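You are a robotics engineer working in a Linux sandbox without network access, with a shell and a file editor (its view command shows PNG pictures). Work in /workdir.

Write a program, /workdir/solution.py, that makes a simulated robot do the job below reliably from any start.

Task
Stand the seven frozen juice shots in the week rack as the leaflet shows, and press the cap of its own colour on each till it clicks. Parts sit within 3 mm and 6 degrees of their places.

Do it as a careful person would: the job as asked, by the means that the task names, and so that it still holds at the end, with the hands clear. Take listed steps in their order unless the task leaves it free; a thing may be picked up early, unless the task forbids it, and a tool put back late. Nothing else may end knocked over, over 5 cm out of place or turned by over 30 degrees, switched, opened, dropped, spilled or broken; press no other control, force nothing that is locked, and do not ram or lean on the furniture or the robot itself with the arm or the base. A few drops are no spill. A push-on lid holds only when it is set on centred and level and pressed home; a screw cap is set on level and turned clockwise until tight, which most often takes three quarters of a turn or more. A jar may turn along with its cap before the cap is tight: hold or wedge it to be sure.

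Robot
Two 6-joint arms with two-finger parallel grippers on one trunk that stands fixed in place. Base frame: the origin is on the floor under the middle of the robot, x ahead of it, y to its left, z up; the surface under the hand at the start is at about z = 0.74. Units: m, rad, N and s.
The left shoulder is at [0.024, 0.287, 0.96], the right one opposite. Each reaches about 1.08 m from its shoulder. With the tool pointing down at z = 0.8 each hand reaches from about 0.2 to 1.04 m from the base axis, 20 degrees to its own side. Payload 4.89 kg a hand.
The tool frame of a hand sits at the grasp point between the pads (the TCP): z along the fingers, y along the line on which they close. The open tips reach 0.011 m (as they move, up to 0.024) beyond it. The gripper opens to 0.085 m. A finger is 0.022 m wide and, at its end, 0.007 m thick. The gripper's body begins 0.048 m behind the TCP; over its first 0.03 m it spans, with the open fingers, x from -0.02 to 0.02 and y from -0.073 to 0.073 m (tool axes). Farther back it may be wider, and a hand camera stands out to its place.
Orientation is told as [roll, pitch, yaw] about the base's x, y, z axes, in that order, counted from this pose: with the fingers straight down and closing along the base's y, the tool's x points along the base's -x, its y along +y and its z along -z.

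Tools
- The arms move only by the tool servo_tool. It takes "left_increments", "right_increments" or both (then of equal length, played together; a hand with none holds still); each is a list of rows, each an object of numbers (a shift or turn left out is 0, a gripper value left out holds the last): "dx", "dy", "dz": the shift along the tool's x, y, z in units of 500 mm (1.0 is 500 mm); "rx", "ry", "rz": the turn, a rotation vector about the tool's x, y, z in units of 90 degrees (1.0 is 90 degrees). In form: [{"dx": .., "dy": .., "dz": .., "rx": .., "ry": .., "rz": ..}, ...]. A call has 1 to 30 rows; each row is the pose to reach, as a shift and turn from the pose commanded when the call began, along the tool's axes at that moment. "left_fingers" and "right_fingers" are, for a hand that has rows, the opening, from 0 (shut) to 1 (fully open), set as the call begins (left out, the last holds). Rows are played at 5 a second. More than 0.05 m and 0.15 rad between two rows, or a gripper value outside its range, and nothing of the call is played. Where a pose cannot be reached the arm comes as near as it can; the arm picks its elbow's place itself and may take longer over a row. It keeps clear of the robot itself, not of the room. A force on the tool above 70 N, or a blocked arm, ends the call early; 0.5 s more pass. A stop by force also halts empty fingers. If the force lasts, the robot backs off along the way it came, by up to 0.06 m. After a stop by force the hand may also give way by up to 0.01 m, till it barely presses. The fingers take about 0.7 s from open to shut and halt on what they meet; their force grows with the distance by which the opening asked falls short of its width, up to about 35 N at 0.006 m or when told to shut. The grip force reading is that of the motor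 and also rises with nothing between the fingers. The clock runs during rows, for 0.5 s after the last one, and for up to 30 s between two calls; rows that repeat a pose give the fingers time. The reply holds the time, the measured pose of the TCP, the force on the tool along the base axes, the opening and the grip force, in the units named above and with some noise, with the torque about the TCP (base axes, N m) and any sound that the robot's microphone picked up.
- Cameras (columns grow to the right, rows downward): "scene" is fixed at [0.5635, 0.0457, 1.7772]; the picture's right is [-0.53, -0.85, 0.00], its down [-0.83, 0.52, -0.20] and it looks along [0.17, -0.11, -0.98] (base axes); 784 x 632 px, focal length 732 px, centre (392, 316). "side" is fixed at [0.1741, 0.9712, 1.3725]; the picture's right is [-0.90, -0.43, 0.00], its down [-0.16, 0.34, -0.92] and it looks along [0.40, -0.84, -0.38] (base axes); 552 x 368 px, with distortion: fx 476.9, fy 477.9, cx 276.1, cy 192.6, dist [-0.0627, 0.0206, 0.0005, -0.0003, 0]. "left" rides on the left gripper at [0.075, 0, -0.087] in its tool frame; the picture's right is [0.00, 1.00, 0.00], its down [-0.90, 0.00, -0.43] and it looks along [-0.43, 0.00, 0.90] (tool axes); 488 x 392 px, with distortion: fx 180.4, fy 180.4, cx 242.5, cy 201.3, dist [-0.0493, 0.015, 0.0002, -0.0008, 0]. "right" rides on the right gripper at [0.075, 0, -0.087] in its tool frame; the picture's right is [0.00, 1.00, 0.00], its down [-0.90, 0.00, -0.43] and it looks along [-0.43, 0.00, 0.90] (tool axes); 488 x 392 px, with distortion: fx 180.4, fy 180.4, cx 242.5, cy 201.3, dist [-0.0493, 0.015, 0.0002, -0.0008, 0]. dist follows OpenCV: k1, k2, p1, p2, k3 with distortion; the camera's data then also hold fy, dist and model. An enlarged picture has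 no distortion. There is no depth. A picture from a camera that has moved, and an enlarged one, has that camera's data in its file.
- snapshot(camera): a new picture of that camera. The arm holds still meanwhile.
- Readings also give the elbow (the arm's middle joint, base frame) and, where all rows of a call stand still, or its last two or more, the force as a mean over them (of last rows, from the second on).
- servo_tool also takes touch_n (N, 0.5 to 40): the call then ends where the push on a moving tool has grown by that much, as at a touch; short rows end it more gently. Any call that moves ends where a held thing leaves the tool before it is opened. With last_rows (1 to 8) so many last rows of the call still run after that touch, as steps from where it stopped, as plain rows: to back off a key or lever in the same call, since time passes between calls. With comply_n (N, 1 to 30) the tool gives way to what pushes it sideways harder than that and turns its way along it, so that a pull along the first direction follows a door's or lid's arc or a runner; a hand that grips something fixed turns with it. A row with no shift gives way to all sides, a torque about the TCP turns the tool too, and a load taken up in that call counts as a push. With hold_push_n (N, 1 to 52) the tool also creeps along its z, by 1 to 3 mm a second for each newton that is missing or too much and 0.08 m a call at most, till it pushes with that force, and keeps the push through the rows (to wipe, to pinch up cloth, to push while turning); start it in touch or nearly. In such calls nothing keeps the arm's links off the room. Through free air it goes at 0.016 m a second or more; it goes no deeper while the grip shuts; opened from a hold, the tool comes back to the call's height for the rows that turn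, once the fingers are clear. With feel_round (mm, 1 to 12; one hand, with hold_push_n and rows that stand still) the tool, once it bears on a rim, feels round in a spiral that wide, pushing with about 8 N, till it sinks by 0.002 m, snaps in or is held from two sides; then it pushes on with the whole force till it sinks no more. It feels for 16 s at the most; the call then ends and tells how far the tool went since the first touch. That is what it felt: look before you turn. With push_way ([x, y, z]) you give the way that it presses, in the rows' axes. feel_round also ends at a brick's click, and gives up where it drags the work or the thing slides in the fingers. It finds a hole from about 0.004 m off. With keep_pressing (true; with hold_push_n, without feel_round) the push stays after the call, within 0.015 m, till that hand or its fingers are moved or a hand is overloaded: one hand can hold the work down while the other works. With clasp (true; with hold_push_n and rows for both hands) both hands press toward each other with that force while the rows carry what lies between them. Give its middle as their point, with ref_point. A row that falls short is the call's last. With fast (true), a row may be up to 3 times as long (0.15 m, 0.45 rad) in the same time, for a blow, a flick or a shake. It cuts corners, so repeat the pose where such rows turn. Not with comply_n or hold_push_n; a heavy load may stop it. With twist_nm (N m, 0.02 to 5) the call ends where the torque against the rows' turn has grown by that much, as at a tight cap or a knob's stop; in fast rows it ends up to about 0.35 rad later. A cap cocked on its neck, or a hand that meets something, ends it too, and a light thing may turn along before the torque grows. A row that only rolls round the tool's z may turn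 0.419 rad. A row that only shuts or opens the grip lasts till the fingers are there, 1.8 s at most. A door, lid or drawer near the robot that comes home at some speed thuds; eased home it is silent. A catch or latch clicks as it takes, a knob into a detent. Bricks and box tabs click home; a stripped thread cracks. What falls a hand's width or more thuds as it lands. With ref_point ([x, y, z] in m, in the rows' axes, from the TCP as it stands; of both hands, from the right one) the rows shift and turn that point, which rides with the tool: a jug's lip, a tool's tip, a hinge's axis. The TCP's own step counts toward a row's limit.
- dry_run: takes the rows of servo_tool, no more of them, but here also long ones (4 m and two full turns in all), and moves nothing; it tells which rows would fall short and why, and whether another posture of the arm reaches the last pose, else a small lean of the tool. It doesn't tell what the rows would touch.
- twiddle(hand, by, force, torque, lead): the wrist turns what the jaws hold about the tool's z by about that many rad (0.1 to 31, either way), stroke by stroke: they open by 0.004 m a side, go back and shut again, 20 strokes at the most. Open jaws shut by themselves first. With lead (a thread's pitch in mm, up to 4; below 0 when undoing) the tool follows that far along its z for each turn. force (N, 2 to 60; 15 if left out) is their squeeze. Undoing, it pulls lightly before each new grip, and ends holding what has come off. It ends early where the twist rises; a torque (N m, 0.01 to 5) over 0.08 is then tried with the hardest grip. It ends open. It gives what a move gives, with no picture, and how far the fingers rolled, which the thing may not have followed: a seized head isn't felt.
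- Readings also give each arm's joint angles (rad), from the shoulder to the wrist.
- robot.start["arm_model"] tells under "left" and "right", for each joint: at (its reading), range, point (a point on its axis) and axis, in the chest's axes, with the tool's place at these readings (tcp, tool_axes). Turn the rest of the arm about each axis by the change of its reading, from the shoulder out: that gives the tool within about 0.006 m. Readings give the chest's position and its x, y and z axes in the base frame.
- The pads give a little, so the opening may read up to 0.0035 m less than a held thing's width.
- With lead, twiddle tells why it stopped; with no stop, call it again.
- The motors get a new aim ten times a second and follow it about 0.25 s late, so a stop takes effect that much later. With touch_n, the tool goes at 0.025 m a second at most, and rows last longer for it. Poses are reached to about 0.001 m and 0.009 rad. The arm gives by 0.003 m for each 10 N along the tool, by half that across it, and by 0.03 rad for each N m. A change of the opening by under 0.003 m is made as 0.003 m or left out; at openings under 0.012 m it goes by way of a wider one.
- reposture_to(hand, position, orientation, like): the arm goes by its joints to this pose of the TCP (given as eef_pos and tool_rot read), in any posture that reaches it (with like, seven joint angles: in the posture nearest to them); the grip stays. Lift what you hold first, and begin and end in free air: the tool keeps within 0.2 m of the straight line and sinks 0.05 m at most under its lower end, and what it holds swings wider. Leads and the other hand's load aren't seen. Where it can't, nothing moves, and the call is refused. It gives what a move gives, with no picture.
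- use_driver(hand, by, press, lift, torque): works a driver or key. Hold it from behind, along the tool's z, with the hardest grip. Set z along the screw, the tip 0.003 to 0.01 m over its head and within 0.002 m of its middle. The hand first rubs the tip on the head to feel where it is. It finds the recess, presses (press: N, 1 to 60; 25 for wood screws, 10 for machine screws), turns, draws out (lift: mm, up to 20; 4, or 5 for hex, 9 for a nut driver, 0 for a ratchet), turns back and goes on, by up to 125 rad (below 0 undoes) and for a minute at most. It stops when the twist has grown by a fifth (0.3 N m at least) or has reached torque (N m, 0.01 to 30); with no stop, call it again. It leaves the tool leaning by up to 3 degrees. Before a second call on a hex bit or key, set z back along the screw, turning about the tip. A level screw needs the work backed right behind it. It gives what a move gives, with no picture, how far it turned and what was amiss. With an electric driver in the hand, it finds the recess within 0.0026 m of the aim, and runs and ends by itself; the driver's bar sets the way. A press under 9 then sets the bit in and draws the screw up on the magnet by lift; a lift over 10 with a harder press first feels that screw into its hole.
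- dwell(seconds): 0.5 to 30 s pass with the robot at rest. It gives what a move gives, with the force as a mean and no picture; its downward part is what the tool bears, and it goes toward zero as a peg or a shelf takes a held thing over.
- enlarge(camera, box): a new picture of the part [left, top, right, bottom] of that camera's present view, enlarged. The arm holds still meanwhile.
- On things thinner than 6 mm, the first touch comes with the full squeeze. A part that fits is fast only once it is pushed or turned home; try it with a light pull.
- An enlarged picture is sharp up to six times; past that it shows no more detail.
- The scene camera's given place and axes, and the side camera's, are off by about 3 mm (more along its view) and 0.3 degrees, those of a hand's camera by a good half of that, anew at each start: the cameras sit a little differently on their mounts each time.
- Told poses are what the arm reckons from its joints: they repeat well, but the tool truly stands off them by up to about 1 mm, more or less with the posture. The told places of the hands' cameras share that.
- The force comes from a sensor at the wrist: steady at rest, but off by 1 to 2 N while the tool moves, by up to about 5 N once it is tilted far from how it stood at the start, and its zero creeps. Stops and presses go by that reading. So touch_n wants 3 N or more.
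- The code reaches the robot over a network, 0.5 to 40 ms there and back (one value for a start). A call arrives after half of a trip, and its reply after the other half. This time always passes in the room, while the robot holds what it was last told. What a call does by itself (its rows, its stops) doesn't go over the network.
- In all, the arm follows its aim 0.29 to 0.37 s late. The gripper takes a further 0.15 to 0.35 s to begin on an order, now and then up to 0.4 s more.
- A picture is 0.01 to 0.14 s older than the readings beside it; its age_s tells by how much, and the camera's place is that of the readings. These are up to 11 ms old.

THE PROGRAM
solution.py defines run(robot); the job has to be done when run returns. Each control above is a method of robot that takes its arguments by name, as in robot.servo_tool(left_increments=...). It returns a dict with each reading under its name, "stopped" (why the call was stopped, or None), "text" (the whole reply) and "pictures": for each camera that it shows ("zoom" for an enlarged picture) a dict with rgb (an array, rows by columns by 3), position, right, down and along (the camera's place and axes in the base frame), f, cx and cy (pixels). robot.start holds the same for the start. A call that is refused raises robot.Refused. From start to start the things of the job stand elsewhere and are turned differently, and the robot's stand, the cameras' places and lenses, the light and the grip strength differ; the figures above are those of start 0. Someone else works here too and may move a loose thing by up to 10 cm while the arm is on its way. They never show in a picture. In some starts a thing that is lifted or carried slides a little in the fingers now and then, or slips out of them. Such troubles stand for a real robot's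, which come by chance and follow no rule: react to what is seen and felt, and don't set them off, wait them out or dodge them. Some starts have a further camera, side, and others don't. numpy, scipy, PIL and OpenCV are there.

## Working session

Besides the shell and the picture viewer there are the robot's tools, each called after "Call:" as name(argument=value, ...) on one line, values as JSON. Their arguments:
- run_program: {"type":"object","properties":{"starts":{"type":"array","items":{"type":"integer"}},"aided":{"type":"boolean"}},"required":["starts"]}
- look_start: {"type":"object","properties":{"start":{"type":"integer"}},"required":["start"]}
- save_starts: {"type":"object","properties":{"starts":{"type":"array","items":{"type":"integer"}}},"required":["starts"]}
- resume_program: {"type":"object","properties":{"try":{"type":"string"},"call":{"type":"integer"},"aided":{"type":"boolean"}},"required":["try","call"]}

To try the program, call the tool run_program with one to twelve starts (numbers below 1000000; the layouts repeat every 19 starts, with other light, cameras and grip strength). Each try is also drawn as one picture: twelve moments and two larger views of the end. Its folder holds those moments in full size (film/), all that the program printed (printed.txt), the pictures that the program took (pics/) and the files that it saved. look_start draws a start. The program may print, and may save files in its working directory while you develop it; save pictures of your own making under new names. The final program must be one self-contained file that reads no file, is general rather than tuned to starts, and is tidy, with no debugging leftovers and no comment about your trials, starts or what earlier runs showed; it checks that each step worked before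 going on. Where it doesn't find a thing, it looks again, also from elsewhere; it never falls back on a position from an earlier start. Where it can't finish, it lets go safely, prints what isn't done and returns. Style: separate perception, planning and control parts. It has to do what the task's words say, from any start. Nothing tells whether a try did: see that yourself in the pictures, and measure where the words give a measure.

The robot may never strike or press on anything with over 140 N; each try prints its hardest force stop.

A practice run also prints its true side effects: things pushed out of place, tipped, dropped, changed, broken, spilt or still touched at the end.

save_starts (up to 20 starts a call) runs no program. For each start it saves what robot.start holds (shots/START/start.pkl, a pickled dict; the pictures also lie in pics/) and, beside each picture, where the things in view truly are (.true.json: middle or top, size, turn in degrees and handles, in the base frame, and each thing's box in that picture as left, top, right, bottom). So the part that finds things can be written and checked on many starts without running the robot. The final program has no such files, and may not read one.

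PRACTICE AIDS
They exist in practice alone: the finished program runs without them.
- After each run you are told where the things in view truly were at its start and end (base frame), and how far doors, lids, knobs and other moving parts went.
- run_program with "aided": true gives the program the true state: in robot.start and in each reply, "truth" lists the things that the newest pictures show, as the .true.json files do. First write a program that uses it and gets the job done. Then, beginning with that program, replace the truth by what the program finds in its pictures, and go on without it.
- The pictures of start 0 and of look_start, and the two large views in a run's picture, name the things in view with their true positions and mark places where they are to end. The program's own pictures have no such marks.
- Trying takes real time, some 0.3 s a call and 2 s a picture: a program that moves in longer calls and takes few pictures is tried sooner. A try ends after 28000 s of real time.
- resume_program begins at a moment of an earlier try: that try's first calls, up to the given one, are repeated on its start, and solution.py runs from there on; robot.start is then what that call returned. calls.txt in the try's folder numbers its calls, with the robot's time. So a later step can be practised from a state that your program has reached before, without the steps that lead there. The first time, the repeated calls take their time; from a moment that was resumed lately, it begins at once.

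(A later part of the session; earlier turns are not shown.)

```bash
cd /workdir; sed -n 420,819p dev/p2_see.py
```

```text
    holes, colours = optimize.linear_sum_assignment(misses)
    return [list(TONES)[i] for i in colours] if misses[holes, colours].max() < 0.3 else None


def rack_top(spacing):
    return polygon(np.column_stack([RACK_HALF * CORNERS, np.full(4, RACK_TOP)]), spacing)


def rim(middle, count):
    return arc(middle, *np.eye(3)[:2], HOLE_RADIUS, 0.0, 2 * np.pi, count)


def fit_rack(view, rack, hidden, holes=HOLES):
    """The rack near where it is thought to be, and its support; holes are the empty ones."""
    pixel = view.pixel_size(rack.to_base((0, 0), RACK_TOP))
    spacing = np.clip(12 * pixel, 0.006, 0.012)
    top = rack_top(spacing)
    outward = np.cross(top[:, 1] - top[:, 0], UP)[:, :2]
    facing = ((rack.to_local(view.origin) - top[:, 0, :2]) * outward).sum(1) > 0
    rims = [rim(np.append(hole, RACK_TOP), round(0.14 / spacing)) for hole in holes]
    strokes = np.concatenate([top, top[facing] - (RACK_TOP - TABLE) * UP, *rims])
    middles = strokes.mean(1)
    shown = view.sample(hidden, rack.to_base(middles[:, :2], middles[:, 2]), outside=1.0) < 0.5
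    if shown.sum() < 20:
        return rack, 0.0
    return fit_frame(view, strokes[shown], rack, (0.016, 0.016, 0.064),
                     np.clip(4 * pixel, 0.002, 0.004), hidden)[0]


def rack_guesses(view, hidden):
    """Frames, each both ways round, at which a wide view shows something like the rack."""
    guesses = fit_frame(view, rack_top(0.04), Frame(0.75, 0.0, 0.0), (0.3, 0.4, np.pi / 2),
                        0.012, hidden, keep=10)
    return [replace(guess, yaw=guess.yaw + turn) for guess, _ in guesses for turn in (0.0, np.pi)]


def find_rack(view, leaflet):
    """The empty rack, and its support."""
    hidden = view.cover(leaflet_hull(leaflet))
    return best_of(fit_rack(view, guess, hidden) for guess in rack_guesses(view, hidden))


def fit_hole(view, middle, hidden):
    """The middle of a hole, close to where it is thought to be, and its rim's support."""
    xy, support = fit(view, lambda xy: rim(xy @ np.eye(2, 3) + RACK_TOP * UP, 32), middle[:2],
                      (0.002, 0.002), 0.001, hidden, finest=0.0001)[0]
    return np.append(xy, middle[2]), support


# ---- Bottles and caps ----------------------------------------------------------------

def sight_parts(view, hidden):
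    """Places in a wide view that may hold a part: for each, the likeliest bottle and cap."""
    sightings, things = [], view.off_table * (1 - hidden)
    for kind in (CAP, BOTTLE):
        for xy, support in fit(view, standing(kind, view, TABLE, 1), *SEARCH_AREA, 0.004, hidden,
                               keep=200, finest=0.0005):
            if support < 0.4:
                break
            part = Part(kind, None, np.append(xy, TABLE))
            table, plain = table_tone(view, part)
            tone, uneven = part_tone(view, part, table)
            rays = np.stack([part.ring(radius, HEIGHT[kind] / 2)
                             for radius in np.arange(0.04, 0.1, 0.002)])
            enclosed = view.sample(things, rays, outside=1.0).max(0).mean()
            merit = (support - 0.4 * (1 - plain) - max(enclosed - 0.7, 0.0)
                     - (3 * uneven if kind == CAP else 0.0))
            sightings.append((merit, part, tone))
    sites = []
    for merit, part, tone in sorted(sightings, key=lambda sighting: -sighting[0]):
        way = unit(part.middle - view.origin)
        for first, site in sites:
            if np.linalg.norm(np.cross(first.middle - view.origin, way)) < 0.024:
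                site.setdefault(part.kind, (merit, part, tone))
                break
        else:
            sites.append((part, {part.kind: (merit, part, tone)}))
    return sites


def name_parts(sites, wanted):
    """Gives each wanted (kind, colour) the site that suits it, where there is one."""
    costs = np.full((len(wanted), len(sites) + len(wanted)), -LEAST_MERIT)
    for (i, (kind, colour)), (j, site) in itertools.product(enumerate(wanted), enumerate(sites)):
        merit, _, tone = site.get(kind, (-1.0, None, np.zeros(3)))
        costs[i, j] = 1.5 * colour_miss(tone, kind, colour) - merit
    return [replace(sites[j][wanted[i][0]][1], colour=wanted[i][1])
            for i, j in zip(*optimize.linear_sum_assignment(costs)) if j < len(sites)]


def fit_standing(view, part, span, hidden):
    """Fits (a part and its support) of a part with an upright axis, within span of its place."""
    return [(replace(part, base=np.append(xy, part.base[2])), support)
            for xy, support in fit(view, standing(part.kind, view, part.foot[2], 3), part.base[:2],
                                   (span, span), 0.0015, hidden, keep=5)]


def fit_lying(view, part, span, turn, hidden):
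    """Fits of a part on its side, within span and turn of how it is thought to lie."""
    half, lever = HEIGHT[part.kind] / 2, max(HEIGHT[part.kind] / 2, RADIUS[part.kind])

    def base_and_axis(values):
        axis = heading(values[..., 2] / lever)
        return values * (1, 1, 0) + part.middle[2] * UP - half * axis, axis

    def outline(detail):
        return lambda values: part_outline(part.kind, *base_and_axis(values), view.origin, detail)

    guesses = fit(view, outline(1), (*part.middle[:2], lever * bearing(part.axis)),
                  (span, span, lever * turn), 0.004, hidden, keep=8, finest=0.001)
    fits = [fit(view, outline(3), guess, np.full(3, 0.003), 0.0015, hidden, keep=1)[0]
            for guess, _ in guesses]
    return [(Part(*part.key, *base_and_axis(values)), support) for values, support in fits]


def fit_held(view, part):
    """A part between the fingers, near where it is thought to be, and its support."""
    ray, closing = unit(part.middle - view.origin), view.tool[:, 1]
    ways = np.array([unit(np.cross(ray, closing)), closing, 3 * ray])

    def outline(values):
        return part_outline(part.kind, part.base + values @ ways, part.axis, view.origin, 3)

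    values, support = fit(view, outline, np.zeros(3), (0.007, 0.001, 0.002), 0.001,
                          finest=0.0001)[0]
    return replace(part, base=part.base + (values * (1, 1, 0.6)) @ ways), support


def orient_cap(view, cap, hidden):
    """The cap with its axis toward its closed face, told by the face that the camera sees."""
    if (view.origin - cap.middle) @ cap.axis < 0:
        cap = cap.flipped()
    bores = np.stack([polygon(cap.ring(CAP_BORE + offset, HEIGHT[CAP], 24), 1.0)
                      for offset in (-0.0005, 0.0, 0.0005)])
    hollow = view.support(bores, 0.0003 / view.pixel_size(cap.middle), hidden).max() > 0.52
    return cap.flipped() if hollow else cap


def orient_bottle(view, bottle, hidden):
    """A lying bottle with its axis toward the end at which its neck shows."""
    def neck(part):
        beside = unit(np.cross(part.axis, view.origin - part.base))
        middles = part.base + NECK_SIDE[:, 1:] * part.axis
        sides = [middles + side * NECK_SIDE[:, :1] * beside for side in (-1, 1)]
        strokes = np.concatenate([*(segment(line[i], line[i + 1], 4) for line in sides
                                    for i in (0, 2)), polygon(part.ring(*NECK_SIDE[-1]), 1.0)[::2]])
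        ways = np.array([part.axis, beside])
        return fit(view, lambda shift: strokes + (shift @ ways)[..., None, None, :], (0, 0),
                   (0.002, 0.001), 0.0005, hidden, finest=0.0003)[0][1]

    reversed_ = replace(bottle, base=bottle.base + sum(SIDE_WALL[BOTTLE][1:]) * bottle.axis,
                        axis=-bottle.axis)
    return max((bottle, reversed_), key=neck)


class Label:
    """What the views so far tell about the way that a bottle's label faces."""
    WAYS = np.radians(np.arange(360))

    def __init__(self, colour):
        self.only_print = colour == "white"     # white paper does not show on white juice
        self.votes = np.zeros(360)              # for each way: label (+) or bare bottle (-)

    def observe(self, view, bottle, hidden):
        out = heading(self.WAYS)
        rows = (0.0365, 0.0415) if self.only_print else (0.035, 0.043)
        band, below, above = (
            bottle.base + 0.0178 * out[:, None] + np.linspace(*heights, 9)[:, None] * UP
            for heights in (rows, (0.028, 0.031), (0.047, 0.050)))
        bare = (view.tones(below) + view.tones(above)).mean(1, keepdims=True) / 2
        change = view.tones(band) - bare
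        if self.only_print:
            dark = ndimage.uniform_filter(-change.mean(2), 2).max(1)
            mark = ndimage.grey_closing(dark, 9, mode="wrap") / 0.16
        else:
            mark = np.linalg.norm(change, axis=2).mean(1) / 0.5
        facing = (unit((view.origin - band[:, 0]) * (1, 1, 0)) * out).sum(1)
        covered = view.sample(hidden, np.hstack([below, band, above]), outside=1.0).max(1)
        weight = np.clip(3 * (facing - 0.45), 0, 1) * (1 - covered)
        self.votes += weight * (2 * np.minimum(mark, 1) - 1)

    def turn(self, angle):
        """The bottle was turned, and may have slid too: what is seen from now on counts most."""
        votes = np.roll(np.clip(self.votes, -0.7, 0.7), round(math.degrees(angle)))
        self.votes = ndimage.uniform_filter1d(votes, 17, mode="wrap")

    def likely(self):
        """The ways that the label may face."""
        width = 89 if self.only_print else 103
        merit = width * ndimage.uniform_filter1d(self.votes, width, mode="wrap")
        return self.WAYS[merit >= merit.max() - 1.5]

    @property
    def way(self):
        return float(np.angle(np.exp(1j * self.likely()).sum()))

    @property
    def doubt(self):
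        return np.abs(wrap(self.likely() - self.way)).max()

    def worth(self, sides):
        """For looks from these sides: the chance that they show the label."""
        return np.clip(3 * np.cos(np.subtract.outer(sides, self.likely())) - 0.5, 0, 1).mean(-1)


# ---- The table as a whole ------------------------------------------------------------

def in_working_area(place):
    middle, half = SEARCH_AREA
    return (np.abs(place[:2] - middle) <= half).all()


class Clutter:
    """Where other things stand on the table, as maps of the distance to them."""
    CELL, CORNER, SIZE = 0.004, np.array([0.2, -0.8]), (280, 400)

    def __init__(self, view, known):
        things = cv2.morphologyEx(view.off_table * (1 - known), cv2.MORPH_CLOSE, np.ones((5, 5)))
        things = ndimage.binary_opening(ndimage.binary_fill_holes(things), np.ones((5, 5)))
        cells = self.CORNER + self.CELL * np.moveaxis(np.indices(self.SIZE), 0, -1)
        taken = sum(view.sample(np.float32(things), np.dstack([cells, np.full(self.SIZE, z)]))
                    for z in (TABLE, TABLE + 0.025)) > 0.5
        _, blobs, stats, middles = cv2.connectedComponentsWithStats(np.uint8(taken))
        areas = stats[:, cv2.CC_STAT_AREA] * self.CELL ** 2
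        small = areas < 0.006       # these may be bottles or caps that were not recognised
        places = self.CORNER + self.CELL * middles[small & (areas > 0.0002), ::-1]
        self.small_things = [np.append(xy, TABLE) for xy in places if in_working_area(xy)]
        self._all, self._bulky = (self.CELL * (ndimage.distance_transform_edt(~mask) - 0.5)
                                  for mask in (taken, taken & ~small[blobs]))

    def distance(self, points, bulky_only=False):
        cells = (np.atleast_2d(points)[:, :2] - self.CORNER) / self.CELL
        return ndimage.map_coordinates(self._bulky if bulky_only else self._all, cells.T,
                                       order=1, mode="nearest")


class Bench:
    """What is known of the table: the leaflet, the rack, the parts and the other things."""

    def __init__(self, leaflet, rack, colours):
        self.leaflet, self.rack, self.colours = leaflet, rack, colours
        self.keys = list(itertools.product((BOTTLE, CAP), colours))
        self.placed = set()     # the keys of the parts that are where they belong
        self.loose = {}         # the other parts whose places are known, by their keys
        self.last_seen = {}     # where each part rested or was lost last
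        self.clutter = self.first_clutter = self._overview = None
        self._explained = []    # hulls of the job's own things in the overview

    def seat(self, key):
        """A part as it is to stand in the end."""
        kind, colour = key
        z = HOLE_FLOOR + (CAP_SEAT if kind == CAP else 0.0)
        return Part(kind, colour, self.rack.to_base(HOLES[self.colours.index(colour)], z))

    @property
    def front(self):
        """The way that the rack's writing faces, and the labels in the leaflet with it."""
        return self.rack.yaw - np.pi / 2

    @property
    def parts(self):
        return [*map(self.seat, self.placed), *self.loose.values()]

    def is_due(self, key):
        """Whether a part has yet to be placed, and can be: a cap needs its bottle."""
        return key not in self.placed and (key[0] == BOTTLE or (BOTTLE, key[1]) in self.placed)

    def survey(self, view):
        """Bring the places up to date from a view of the whole table."""
        self._follow_rack(view)
        seated = [part_hull(self.seat(key), 0.006) for key in self.placed]
        sites = sight_parts(view, view.cover(leaflet_hull(self.leaflet, 0.005),
                                             rack_hull(self.rack, 0.003), *seated))
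        sites = [site for first, site in sites
                 if not self.first_clutter or self.first_clutter.distance(first.base) > 0]
        for part in name_parts(sites, [key for key in self.keys if key not in self.placed]):
            before = self.loose.get(part.key)
            if before is None or distance(before.base, part.base) > 0.008:
                self.loose[part.key] = part
            self.last_seen.setdefault(part.key, part.foot)
        self._overview = view
        self._explained = [leaflet_hull(self.leaflet, 0.012), rack_hull(self.rack, 0.008), *seated]
        self._explain(*self.loose.values())
        self.first_clutter = self.first_clutter or self.clutter

    def _follow_rack(self, view):
        hidden = view.cover(leaflet_hull(self.leaflet))
        empty = HOLES[[(BOTTLE, colour) not in self.placed for colour in self.colours]]
        guesses = [guess for guess in rack_guesses(view, hidden)
                   if abs(wrap(guess.yaw - self.rack.yaw)) < np.pi / 2]
        rack, _ = best_of(fit_rack(view, guess, hidden, empty) for guess in [self.rack, *guesses])
        if distance(rack_hull(rack), rack_hull(self.rack)).max() > 0.008:
            self.rack = rack

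    def _explain(self, *parts):
        self._explained += [part_hull(part, 0.008) for part in parts]
        self.clutter = Clutter(self._overview, self._overview.cover(*self._explained))

    def note(self, part):
        """The part was seen, or set down, at this place."""
        self.loose[part.key], self.last_seen[part.key] = part, part.foot
        self._explain(part)

    def level(self, point):
        """The height of the surface at a place."""
        return RACK_TOP if (np.abs(self.rack.to_local(point)) < RACK_HALF).all() else TABLE

    def places_to_search(self, key):
        """Places where a part may rest, each with how far round it to search; likely first."""
        last = self.last_seen.get(key, self.seat(key).base)
        if key in self.loose:
            yield self.loose[key].foot, KNOWN_SPAN
        things = sorted(self.clutter.small_things, key=lambda place: distance(place, last))
        new = [self.first_clutter.distance(place)[0] > 0 for place in things]
        for place in list(itertools.compress(things, new))[:4]:
            yield place, 0.028
        steps = sorted(itertools.product(range(-2, 3), repeat=2), key=np.linalg.norm)
        for xy in last[:2] + 0.09 * np.array(steps[:13]):
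            if in_working_area(xy):
                yield np.append(xy, self.level(xy)), 0.055
        for place in list(itertools.compress(things, np.logical_not(new)))[:4]:
            yield place, 0.028

    def _fits_round(self, view, key, place, span, hidden):
        """Fits of a part on all that may bear it there: table, rack, a hole or its bottle."""
        def fits(foot, span, may_lie=True):
            on_side = Part(*key, foot + (-HEIGHT[key[0]] / 2, 0, RADIUS[key[0]]), heading(0.0))
            return (fit_standing(view, Part(*key, foot), span, hidden)
                    + (fit_lying(view, on_side, span, np.pi, hidden) if may_lie else []))

        for level in {self.level(place[:2] + span * corner) for corner in (*CORNERS, 0)}:
            yield from (found for found in fits(np.append(place[:2], level), span)
                        if self.level(found[0].middle) == level)
        for colour in self.colours:
            hole, empty = self.seat((BOTTLE, colour)).base, (BOTTLE, colour) not in self.placed
            if np.abs(hole - place)[:2].max() < span + 0.003:
                if empty:
                    yield from fits(hole, 0.004, may_lie=key[0] == CAP)
                elif key == (CAP, colour):
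                    yield from fits(self.seat(key).base, 0.004, may_lie=False)

    def hidden(self, view, part, *more):
        """A mask of the fingers, the parts of other colours and any more parts."""
        others = [other for other in self.parts if other.colour != part.colour]
        return view.cover(*(part_hull(other, 0.002) for other in (*others, *more)))

    def recognise(self, view, key, place, span):
        """The part within span of a place, however it stands or lies there, or None."""
        kind, colour = key
        hidden, least = self.hidden(view, Part(*key, place)), LEAST_SUPPORT[kind]
        least += 0.05 * (span > KNOWN_SPAN)
        fits = [(part, support) for part, support in self._fits_round(view, key, place, span, hidden)
                if support > least and may_have_colour(view, part, hidden)]
        if not fits:
            return None
        part = self.orient(view, best_of(fits)[0])
        if kind == BOTTLE and part.upright:
            before = self.loose.get(key)
            same = before and before.label and distance(before.base, part.base) < 0.006
            part.label = before.label if same else Label(colour)
            part.label.observe(view, part, hidden)
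        return part

    def orient(self, view, part):
        """The part the right way round, as its outline alone does not tell its ends apart."""
        if part.kind == CAP:
            return orient_cap(view, part, self.hidden(view, part))
        return orient_bottle(view, part, self.hidden(view, part)) if part.lying else part

    def confirm(self, view, part, span):
        """The part within span of where and how it is thought to rest, or None."""
        hidden = self.hidden(view, part)
        fits = (fit_lying(view, part, span, 0.2, hidden) if part.lying
                else fit_standing(view, part, span, hidden))
        seen, support = best_of(fits)
        if support < LEAST_SUPPORT[part.kind]:
            return None
        if seen.label and seen.upright:
            seen.label.observe(view, seen, hidden)
        return seen

    def shows_seated(self, view, key):
        """Whether a view of the whole table shows a placed part, or the cap on it, in its seat."""
        top = self.seat((CAP, key[1]) if (CAP, key[1]) in self.placed else key)
        return has_colour(view, top, np.median(view.tones(self.rack.to_base(
            (RACK_HALF + 0.03) * np.vstack([CORNERS, np.eye(2), -np.eye(2)]), TABLE)), 0))

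    def find_seat(self, view, held):
        """Where a held part's base has to go, from a view of its hole or bottle, or None."""
        hidden = self.hidden(view, held, held)
        if held.kind == CAP:
            bottle = self.seat((BOTTLE, held.colour))
            bottle, support = best_of(fit_standing(view, bottle, 0.012, hidden))
            return bottle.base + CAP_SEAT * UP if support > LEAST_SUPPORT[BOTTLE] else None
        rack, support = fit_rack(view, self.rack, hidden)
        if support < 0.55:
            return None
        self.rack = rack
        hole, support = fit_hole(view, self.seat(held.key).base, hidden)
        return hole if support > 0.55 else None
```

```bash
cd /workdir; cat dev/p3_plan.py
```

```text
# ======================================================================================
# Planning
# ======================================================================================

TRAVEL_TIPS = CLUTTER_TOP + 0.012   # empty fingers travel this high
CARRY_HEIGHT = {BOTTLE: CLUTTER_TOP, CAP: CLUTTER_TOP + 0.02}
MIN_GAP, GOOD_GAP = 0.002, 0.02     # clearance that is needed, and that is liked
PICK_OPENING = {BOTTLE: 0.049, CAP: 0.046}
RELEASE_OPENING = {BOTTLE: 0.043, CAP: 0.038}
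LOOK_OPENING = 0.07
YAWS = np.radians(np.arange(-180, 180, 5))
TILTS = np.radians([0, 10, 18, 26, 34, 42])
SWING_TILTS = np.radians([34, 42, 50, 58])
PARK = np.array([0.36, 0.39, 0.95])     # a resting left hand; the right one rests opposite
PARKED_RADIUS = 0.09


def tool_axes(yaw, tilt):
    """Axes of a hand that closes level, its fingers leaning by tilt toward heading yaw."""
    yaw, tilt = np.broadcast_arrays(yaw, tilt)
    ahead, left = heading(yaw), heading(yaw + np.pi / 2)
    along = np.sin(tilt)[..., None] * ahead - np.cos(tilt)[..., None] * UP
    return np.stack([np.cross(left, along), left, along], -1)


@dataclass
class Pose:
    """One hand pose, or many of them when tcp and yaw are arrays."""
    tcp: np.ndarray
    yaw: float
    tilt: float

    def __getitem__(self, index):
        return Pose(self.tcp[index], self.yaw[index], self.tilt)

    @property
    def axes(self):
        return tool_axes(self.yaw, self.tilt)

    def shifted(self, shift):
        return replace(self, tcp=self.tcp + shift)

    def at_height(self, z):
        return self.shifted(np.multiply.outer(z - self.tcp[..., 2], UP))

    def to_base(self, points):
        return self.tcp[..., None, :] + np.einsum("...ij,nj->...ni", self.axes, points)


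class Reach:
    """What one arm can reach in the posture that it starts in, from the arm's model."""

    def __init__(self, model, chest):
        points, axes = np.array(model["point"]) + chest, np.array(model["axis"])
        tcp, across = np.array(model["tcp"]) + chest, axes[1]
        self.base, self.shoulder = np.append(points[0, :2], points[1, 2]), points[1]
        self.offset = (points[5] - self.base) @ across
        self.hand_length = abs((tcp - points[5]) @ axes[6])
        self.wrist_length = abs((tcp - points[5]) @ axes[5])
        self.links = [np.linalg.norm(np.cross(points[j] - points[i], across))
                      for i, j in ((1, 3), (3, 4))]
        self.mishaps = []       # poses at which something went wrong; plans rather avoid them
        self.park = Pose(PARK * (1, np.sign(self.base[1]), 1), 0.0, 0.0)

    def bearing(self, point):
        return bearing(point - self.base)

    def unwound(self, pose):
        """The pose with its yaw counted so that the wrist stays within its stops."""
        outward = self.bearing(pose.tcp)
        return replace(pose, yaw=outward + wrap(pose.yaw - outward))

    def solve(self, pose):
        """Whether the poses are reached, and the wrist, forearm and elbow there as balls."""
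        axes = pose.axes
        wrist = pose.tcp - self.hand_length * axes[..., 2]
        out = distance(wrist[..., :2], self.base[:2])
        swing = self.bearing(wrist) - np.arcsin(np.clip(self.offset / out, -1, 1))
        ahead, across = heading(swing), heading(swing + np.pi / 2)
        link = unit(np.cross(axes[..., 2], across))
        knuckle = wrist - self.wrist_length * link
        forearm_end = knuckle - self.offset * across
        span = forearm_end - self.base
        stretch = np.linalg.norm(span, axis=-1)
        roll = np.arccos(np.clip(-(axes[..., 0] * link).sum(-1), -1, 1))
        reached = ((stretch < sum(self.links) - 0.012) & ((span * ahead).sum(-1) > 0.1)
                   & (stretch > 0.2) & (roll < math.radians(163))
                   & (np.abs(pose.yaw - swing) < math.radians(170)))
        upper, lower = self.links
        cosine = (upper ** 2 + stretch ** 2 - lower ** 2) / (2 * upper * stretch)
        rise = np.arctan2(span[..., 2], (span * ahead).sum(-1)) + np.arccos(np.clip(cosine, -1, 1))
        elbow = self.base + upper * (np.cos(rise)[..., None] * ahead + np.sin(rise)[..., None] * UP)
        points = np.stack([wrist, knuckle, forearm_end, (forearm_end + elbow) / 2, elbow], -2)
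        return reached, points, np.array([0.062, 0.065, 0.06, 0.05, 0.075])

    def hulls(self, pose):
        """The hand and forearm at a pose, as the hulls that hide things from a camera."""
        balls, (_, points, radii) = hand_balls(FULL_OPENING), self.solve(pose)
        joints = ball_hulls(points, radii + 0.015)
        return [*ball_hulls(pose.to_base(balls[:, :3]), balls[:, 3] + 0.004),
                *map(np.vstack, zip(joints, joints[1:]))]


def prism_gap(outside, top, z):
    """Distance to an upright prism, given the level distance to its outline."""
    above = z - top
    return (np.hypot(np.maximum(outside, 0), np.maximum(above, 0))
            + np.minimum(np.maximum(outside, above), 0))


def box_outside(local, half):
    over = np.abs(local) - half
    return np.linalg.norm(np.maximum(over, 0), axis=-1) + np.minimum(over.max(-1), 0)


class Room:
    """Everything on the bench that the robot has to stay clear of, but for the spared parts."""

    def __init__(self, bench, *spared):
        self.rack, self.leaflet, self.clutter = bench.rack, bench.leaflet, bench.clutter
        self.parts = [part for part in bench.parts if part.key not in spared]
        sideways = [place[1] for place in bench.last_seen.values()]
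        self.right_limit = min(-0.56, min(sideways, default=0.0) - 0.09)
        self.left_limit = max(0.55, max(sideways, default=0.0) + 0.22)

    def gap(self, points, bulky_only=False):
        """Distance from each point to the nearest obstacle other than the table top."""
        y, z = points[..., 1], points[..., 2]
        gap = np.minimum(y - self.right_limit, self.left_limit - y)
        gap = np.minimum(gap, self._leaflet_gap(points))
        low = z < CLUTTER_TOP + 0.09
        gap[low] = np.minimum(gap[low], self._table_things_gap(points[low], bulky_only))
        return gap

    def _leaflet_gap(self, points):
        local, z = self.leaflet.to_local(points), points[..., 2] - TABLE
        sine, cosine = math.sin(LEAFLET_SLOPE), math.cos(LEAFLET_SLOPE)
        front = np.maximum(z * cosine - local[..., 1] * sine, z - LEAFLET_LENGTH * sine)
        board = prism_gap(np.abs(local[..., 0]) - LEAFLET_WIDTH / 2, 0.0, front)
        return np.minimum(board - 0.005, LEAFLET_DEPTH - local[..., 1])

    def _table_things_gap(self, points, bulky_only):
        z = points[:, 2]
        gap = prism_gap(box_outside(self.rack.to_local(points), RACK_HALF), RACK_TOP, z)
        gap = np.minimum(gap, prism_gap(self.clutter.distance(points, bulky_only), CLUTTER_TOP, z))
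        for part in self.parts:
            d = points - part.base
            along = d @ part.axis
            out = np.sqrt(np.maximum((d * d).sum(-1) - along ** 2, 0))
            pieces = ((RADIUS[CAP], HEIGHT[CAP]),) if part.kind == CAP else (
                (RADIUS[BOTTLE], SHOULDER), (NECK_RADIUS, HEIGHT[BOTTLE]))
            for radius, top in pieces:
                gap = np.minimum(gap, prism_gap(out - radius, top / 2, np.abs(along - top / 2)))
        return gap

    def clearance(self, reach, pose, balls):
        """Clearance of hand and arm at the poses; minus infinity where they are not reached."""
        reached, arm, arm_radii = reach.solve(pose)
        points = np.concatenate([pose.to_base(balls[:, :3]), arm], -2)
        radii = np.concatenate([balls[:, 3], arm_radii])
        reached = reached & ((points[..., 2] - radii).min(-1) > TABLE + 0.001)
        clearance = np.full(np.shape(reached), -np.inf)
        points = points[reached]
        other_arm = np.linspace(reach.shoulder, reach.park.tcp, 4)[:, :2] * (1, -1)
        apart = distance(points[..., None, :2], other_arm).min(-1)
        gap = np.minimum(self.gap(points), apart - PARKED_RADIUS)
        clearance[reached] = (gap - radii).min(-1)
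        return clearance


def hover(pose, opening):
    """The pose raised, if need be, till the finger tips are at travelling height."""
    tips = finger_tip(opening) * np.cos(pose.tilt) + 0.011 * np.abs(np.sin(pose.tilt))
    return pose.at_height(np.maximum(pose.tcp[..., 2], TRAVEL_TIPS + tips))


def lift_of(part):
    """How far a part is raised for carrying."""
    return CARRY_HEIGHT[part.kind] - part.foot[2]


def station_cost(room, reach, pose, opening, lift=0.0):
    """Cost of working at each pose and rising from it; infinite where that cannot be done."""
    pose, balls = reach.unwound(pose), hand_balls(opening)
    top = hover(pose.shifted(lift * UP), opening)
    gap = np.minimum(room.clearance(reach, pose, balls), room.clearance(reach, top, balls))
    tight = np.clip(1 - gap / GOOD_GAP, 0, 1)
    cost = 1.5 * tight ** 2 + 0.1 * (pose.yaw - reach.bearing(pose.tcp)) ** 2
    for mishap in reach.mishaps:
        cost += ((distance(pose.tcp[..., :2], mishap.tcp[:2]) < 0.03)
                 & (np.abs(pose.yaw - mishap.yaw) < 0.4))
    return np.where(gap >= MIN_GAP, cost, np.inf)


# ---- Looks ---------------------------------------------------------------------------

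def in_sight(room, poses, point):
    """Whether a hand's camera sees the point from each pose, past the hand and the room."""
    ray = unit(np.einsum("ni,nij->nj", point - poses.tcp, poses.axes) - CAMERA)
    right, down, along = CAMERA_AXES @ ray.T
    balls = finger_balls(LOOK_OPENING)
    ways = balls[:, :3] - CAMERA
    apart = np.arccos(ray @ unit(ways).T) - balls[:, 3] / np.linalg.norm(ways, axis=1)
    eyes = poses.to_base(CAMERA[None])
    line = eyes + np.linspace(0, 0.9, 10)[:, None] * (point - eyes)
    return ((np.abs(right) < 0.8 * along) & (down > -0.65 * along) & (down < 0.15 * along)
            & (apart.min(1) > 0.13) & (room.gap(line, bulky_only=True).min(1) > 0.004))


def plan_look(room, reaches, point, worth, slanting, busy):
    """A hand's side and pose for a look down at a point, or None.

    worth rates the sides from which the camera may look. A slanting look shows upright faces
    better. The busy hand is liked.
    """
    sides, swivels, ranges = (grid.ravel() for grid in np.meshgrid(
        YAWS[::3], np.radians([-80, -40, 0, 40, 80]), (0.17, 0.2) if slanting else (0.09, 0.115)))
    eyes = point * (1, 1, 0) + ranges[:, None] * heading(sides)
    best, least = None, np.inf
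    for (side, reach), tilt in itertools.product(reaches.items(), (0.0, 0.3, 0.6)):
        poses = Pose(eyes, sides + np.pi + swivels, tilt)
        poses = hover(poses.shifted(-poses.axes @ CAMERA), LOOK_OPENING)
        costs = 0.5 * np.abs(swivels) + tilt - 5 * worth(sides) + 0.5 * (side != busy)
        fair = np.flatnonzero(in_sight(room, poses, point) & (costs < least))
        costs = costs[fair] + station_cost(room, reach, poses[fair], LOOK_OPENING)
        if costs.min(initial=np.inf) < least:
            best, least = (side, poses[fair[costs.argmin()]]), costs.min()
    return best


# ---- Picks and places ----------------------------------------------------------------

@dataclass
class Grip:
    """How the pads hold a part that stands: the hand's tilt, and how high they take it."""
    kind: str
    tilt: float
    height: float

    def poses(self, middle, yaws, lean=0.0):
        """The hand on a part with this middle, whose top leans toward the hand's heading."""
        axes = math.cos(lean) * UP + math.sin(lean) * heading(yaws)
        depth = finger_tip(2 * RADIUS[self.kind]) - (0.009 if self.kind == BOTTLE else 0.006)
        held_at = middle + (self.height - HEIGHT[self.kind] / 2) * axes
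        tilt = self.tilt - lean
        return Pose(held_at - depth * tool_axes(yaws, tilt)[..., 2], yaws, tilt)


def grips(kind, tilts):
    """The grips for a kind of part, each with a cost: upright and deep ones are best."""
    for tilt in tilts:
        if kind == CAP:
            yield Grip(kind, tilt, 0.0092 + 0.006 * abs(math.sin(tilt))), 2.0 * abs(tilt)
        else:
            for height, cost in ((0.049, 0.0), (0.054, 0.15), (0.058, 0.5)):
                yield Grip(kind, tilt, height), abs(tilt) + cost


@dataclass
class Hop:
    """One pick and place: the hand, its poses at both ends, and the part as it then rests."""
    side: str
    pick: Pose
    place: Pose
    goal: Part
    cost: float

    @property
    def turn(self):
        return wrap(self.place.yaw - self.pick.yaw)

    def with_goal_of(self, part):
        """The hop with its goal worked out from how the hand holds the part at the pick."""
        held = part.to_tool(self.pick.tcp, self.pick.axes)
        return replace(self, goal=held.to_base(self.place.tcp, self.place.axes))


def cheapest_hop(room, reaches, part, goal, choices):
    """The best hop, or None, among choices of (picks, places, the cost of each such pair)."""
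    best = None
    for (picks, places, costs), (side, reach) in itertools.product(choices, reaches.items()):
        least = best.cost if best else np.inf
        if costs.min() >= least:
            continue
        costs = costs + station_cost(room, reach, picks, PICK_OPENING[part.kind],
                                     lift_of(part))[:, None]
        if costs.min() >= least:
            continue
        costs = costs + station_cost(room, reach, places, RELEASE_OPENING[part.kind], lift_of(goal))
        i, j = np.unravel_index(costs.argmin(), costs.shape)
        if costs[i, j] < least:
            best = Hop(side, picks[i], places[j], goal, costs[i, j])
    return best


def plan_hop(room, reaches, part, foot, turn=None, slack=0.0):
    """The best way to move a standing part to a place, or None.

    turn is the angle by which the part has to turn on the way (None: any will do).
    With slack, a hop may miss that angle, at a cost of slack for each radian.
    """
    goal, miss = part.moved_to(foot), np.abs(wrap(np.subtract.outer(YAWS, YAWS)))
    if turn is None:
        pairing = 0.05 * miss
    else:
        pairing = slack * miss if slack else np.where(miss < 1e-6, 0.0, np.inf)
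    choices = [(grip.poses(part.middle, YAWS), grip.poses(goal.middle, YAWS + (turn or 0.0)),
                cost + pairing) for grip, cost in grips(part.kind, TILTS)]
    return cheapest_hop(room, reaches, part, goal, choices)


def plan_swing(room, reaches, part, spot):
    """The best way to set a fallen part on spot a quarter turn nearer to upright, or None."""
    height = HEIGHT[part.kind] / 2 if part.lying else RADIUS[part.kind]
    middle, choices = spot + height * UP, []
    for way in (1, -1):
        for grip, _ in grips(part.kind, way * SWING_TILTS):
            if part.lying:
                yaws = bearing(way * part.axis[None])
                picks, places = (grip.poses(part.middle, yaws, way * np.pi / 2),
                                 grip.poses(middle, YAWS))
            else:
                picks, places = (grip.poses(part.middle, YAWS),
                                 grip.poses(middle, YAWS, way * np.pi / 2))
            steepest = max(abs(picks.tilt), abs(places.tilt))
            turns = np.abs(wrap(np.subtract.outer(picks.yaw, places.yaw)))
            choices.append((picks, places, 2 * steepest + 10 * grip.height + 0.1 * turns))
    hop = cheapest_hop(room, reaches, part, Part(*part.key, spot), choices)
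    return hop and hop.with_goal_of(part)


def plan_shift(room, reaches, part, spot):
    """The best way to lay a lying part on spot with its top toward the robot, or None."""
    goal, choices = part.moved_to(spot), []
    holds = [(0.0, 0.009, 0.0)] if part.kind == BOTTLE else [
        (0.0, 0.006, 0.0), (np.pi / 2, 0.003, 0.3), (np.pi / 2, -0.0095, 0.6)]
    for (across, below, cost), tilt in itertools.product(holds, (*TILTS, *-TILTS[1:])):
        yaws = bearing(part.axis) + across + np.array([0.0, np.pi])
        depth = finger_tip(part.width(heading(yaws[0] + np.pi / 2))) - below
        picks, places = (Pose(middle - depth * tool_axes(ways, tilt)[..., 2], ways, tilt)
                         for middle, ways in ((part.middle, yaws), (goal.middle, YAWS)))
        askew = np.abs(wrap(bearing(-part.axis) + YAWS - yaws[:, None]))
        choices.append((picks, places, cost + abs(tilt) + 0.3 * askew))
    hop = cheapest_hop(room, reaches, part, goal, choices)
    return hop and hop.with_goal_of(part)


def free_spots(room, near):
    """A few free places on the table that both hands reach: roomy, and near the given point."""
    x, y = np.meshgrid(np.arange(0.48, 0.76, 0.02), np.arange(-0.24, 0.25, 0.02))
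    spots = np.column_stack([x.ravel(), y.ravel(), np.full(x.size, TABLE)])
    merits = np.minimum(room.gap(spots + 0.01 * UP), 0.085) - 0.1 * distance(spots, near)
    for _ in range(4):
        spot = spots[merits.argmax()]
        merits[distance(spots, spot) < 0.07] = -np.inf
        yield spot


def first_plan(plans):
    return next(filter(None, plans), None)


def plans_aside(room, reaches, part, near, turn=None):
    """Ways to move a part to a free spot as it rests, a standing one turned by about that angle."""
    return filter(None, (plan_shift(room, reaches, part, spot) if part.lying
                         else plan_hop(room, reaches, part, spot, turn, slack=0.5)
                         for spot in free_spots(room, near)))


def plan_righting(room, reaches, part):
    """The swing that rights a fallen part, else a hop to where it can be swung, or None."""
    def swing(fallen):
        return first_plan(plan_swing(room, reaches, fallen, spot)
                          for spot in free_spots(room, fallen.base))

    direct = swing(part)
    shifts = [] if direct else list(plans_aside(room, reaches, part, part.base))
    return direct or first_plan(hop for hop in shifts if swing(hop.goal)) or first_plan(shifts)


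def plan_seating(room, reaches, part, seat, turn):
    """The hop to the seat if that goes well, else the first of two by way of a free spot."""
    direct = plan_hop(room, reaches, part, seat, turn)
    if direct and direct.cost < 2.0:
        return direct
    first = first_plan(plans_aside(room, reaches, part, (part.base + seat) / 2, turn))
    if not (first and direct):
        return first or direct
    second = plan_hop(room, reaches, first.goal, seat, turn and turn - first.turn)
    return first if second and max(first.cost, second.cost) + 0.8 < direct.cost else direct


def plan_press(room, reaches, part, stroke=np.zeros(3)):
    """A hand's side and pose whose shut finger tips touch a part's top, or None.

    The hand has room to go on from there by the stroke.
    """
    choices = []
    for (side, reach), tilt in itertools.product(reaches.items(), TILTS):
        lowest = np.array([0.009 if tilt else 0.0, 0.0, finger_tip(0.0)])
        poses = Pose(part.top - tool_axes(YAWS, tilt) @ lowest, YAWS, tilt)
        costs = 2 * tilt + sum(station_cost(room, reach, poses.shifted(share * stroke), 0.0)
                               for share in (0, 1)) / 2
        if part.lying:
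            costs += np.abs(heading(YAWS) @ part.axis) * 0.5
        choices.append((costs.min(), side, poses[costs.argmin()]))
    cost, side, pose = min(choices, key=lambda choice: choice[0])
    return (side, pose) if np.isfinite(cost) else None


def roomiest_stroke(room, part):
    """The short level stroke that takes a part farthest from the things that hem it in."""
    strokes = 0.03 * heading(YAWS)
    gaps = room.gap(part_balls(part)[:, :3] + np.linspace(0, strokes, 4)[1:, :, None])
    return strokes[np.minimum(gaps.min(-1), 0.04).sum(0).argmax()]


# ---- Routes --------------------------------------------------------------------------

def blend(start, end, share):
    """Poses on the straight way from start to end."""
    share = np.asarray(share, float)
    return Pose(start.tcp + share[..., None] * (end.tcp - start.tcp),
                start.yaw + share * (end.yaw - start.yaw),
                start.tilt + share * (end.tilt - start.tilt))


def plan_route(room, reach, start, end, balls):
    """Way points from start to end that keep clear of the room, or None."""
    at_ends = room.clearance(reach, blend(start, end, (0.0, 1.0)), balls)
    margin = min(0.009, max(at_ends[0], 0.0), at_ends[1]) - 0.001

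    def is_clear(a, b):
        steps = max(distance(b.tcp, a.tcp) / 0.015, abs(b.yaw - a.yaw) / 0.1, 2)
        between = blend(a, b, np.linspace(0, 1, int(steps) + 2)[1:-1])
        return room.clearance(reach, between, balls).min() >= margin

    def drawn_in(pose, by):
        return pose.shifted(-by * heading(reach.bearing(pose.tcp)))

    if np.isinf(margin):
        return None
    if is_clear(start, end):
        return [end]
    for rise in (0.0, 0.03):
        for out, back in sorted(itertools.product((0.0, 0.06, 0.12, 0.2, 0.3), repeat=2), key=sum):
            first = drawn_in(start, out).shifted(rise * UP)
            second = drawn_in(end, back).shifted(rise * UP)
            for middle in ([], [replace(first, yaw=end.yaw, tilt=end.tilt)],
                           [replace(second, yaw=start.yaw, tilt=start.tilt)]):
                route = [start, first, *middle, second, end]
                if all(is_clear(a, b) for a, b in zip(route, route[1:])):
                    return route[1:]
    return None
```

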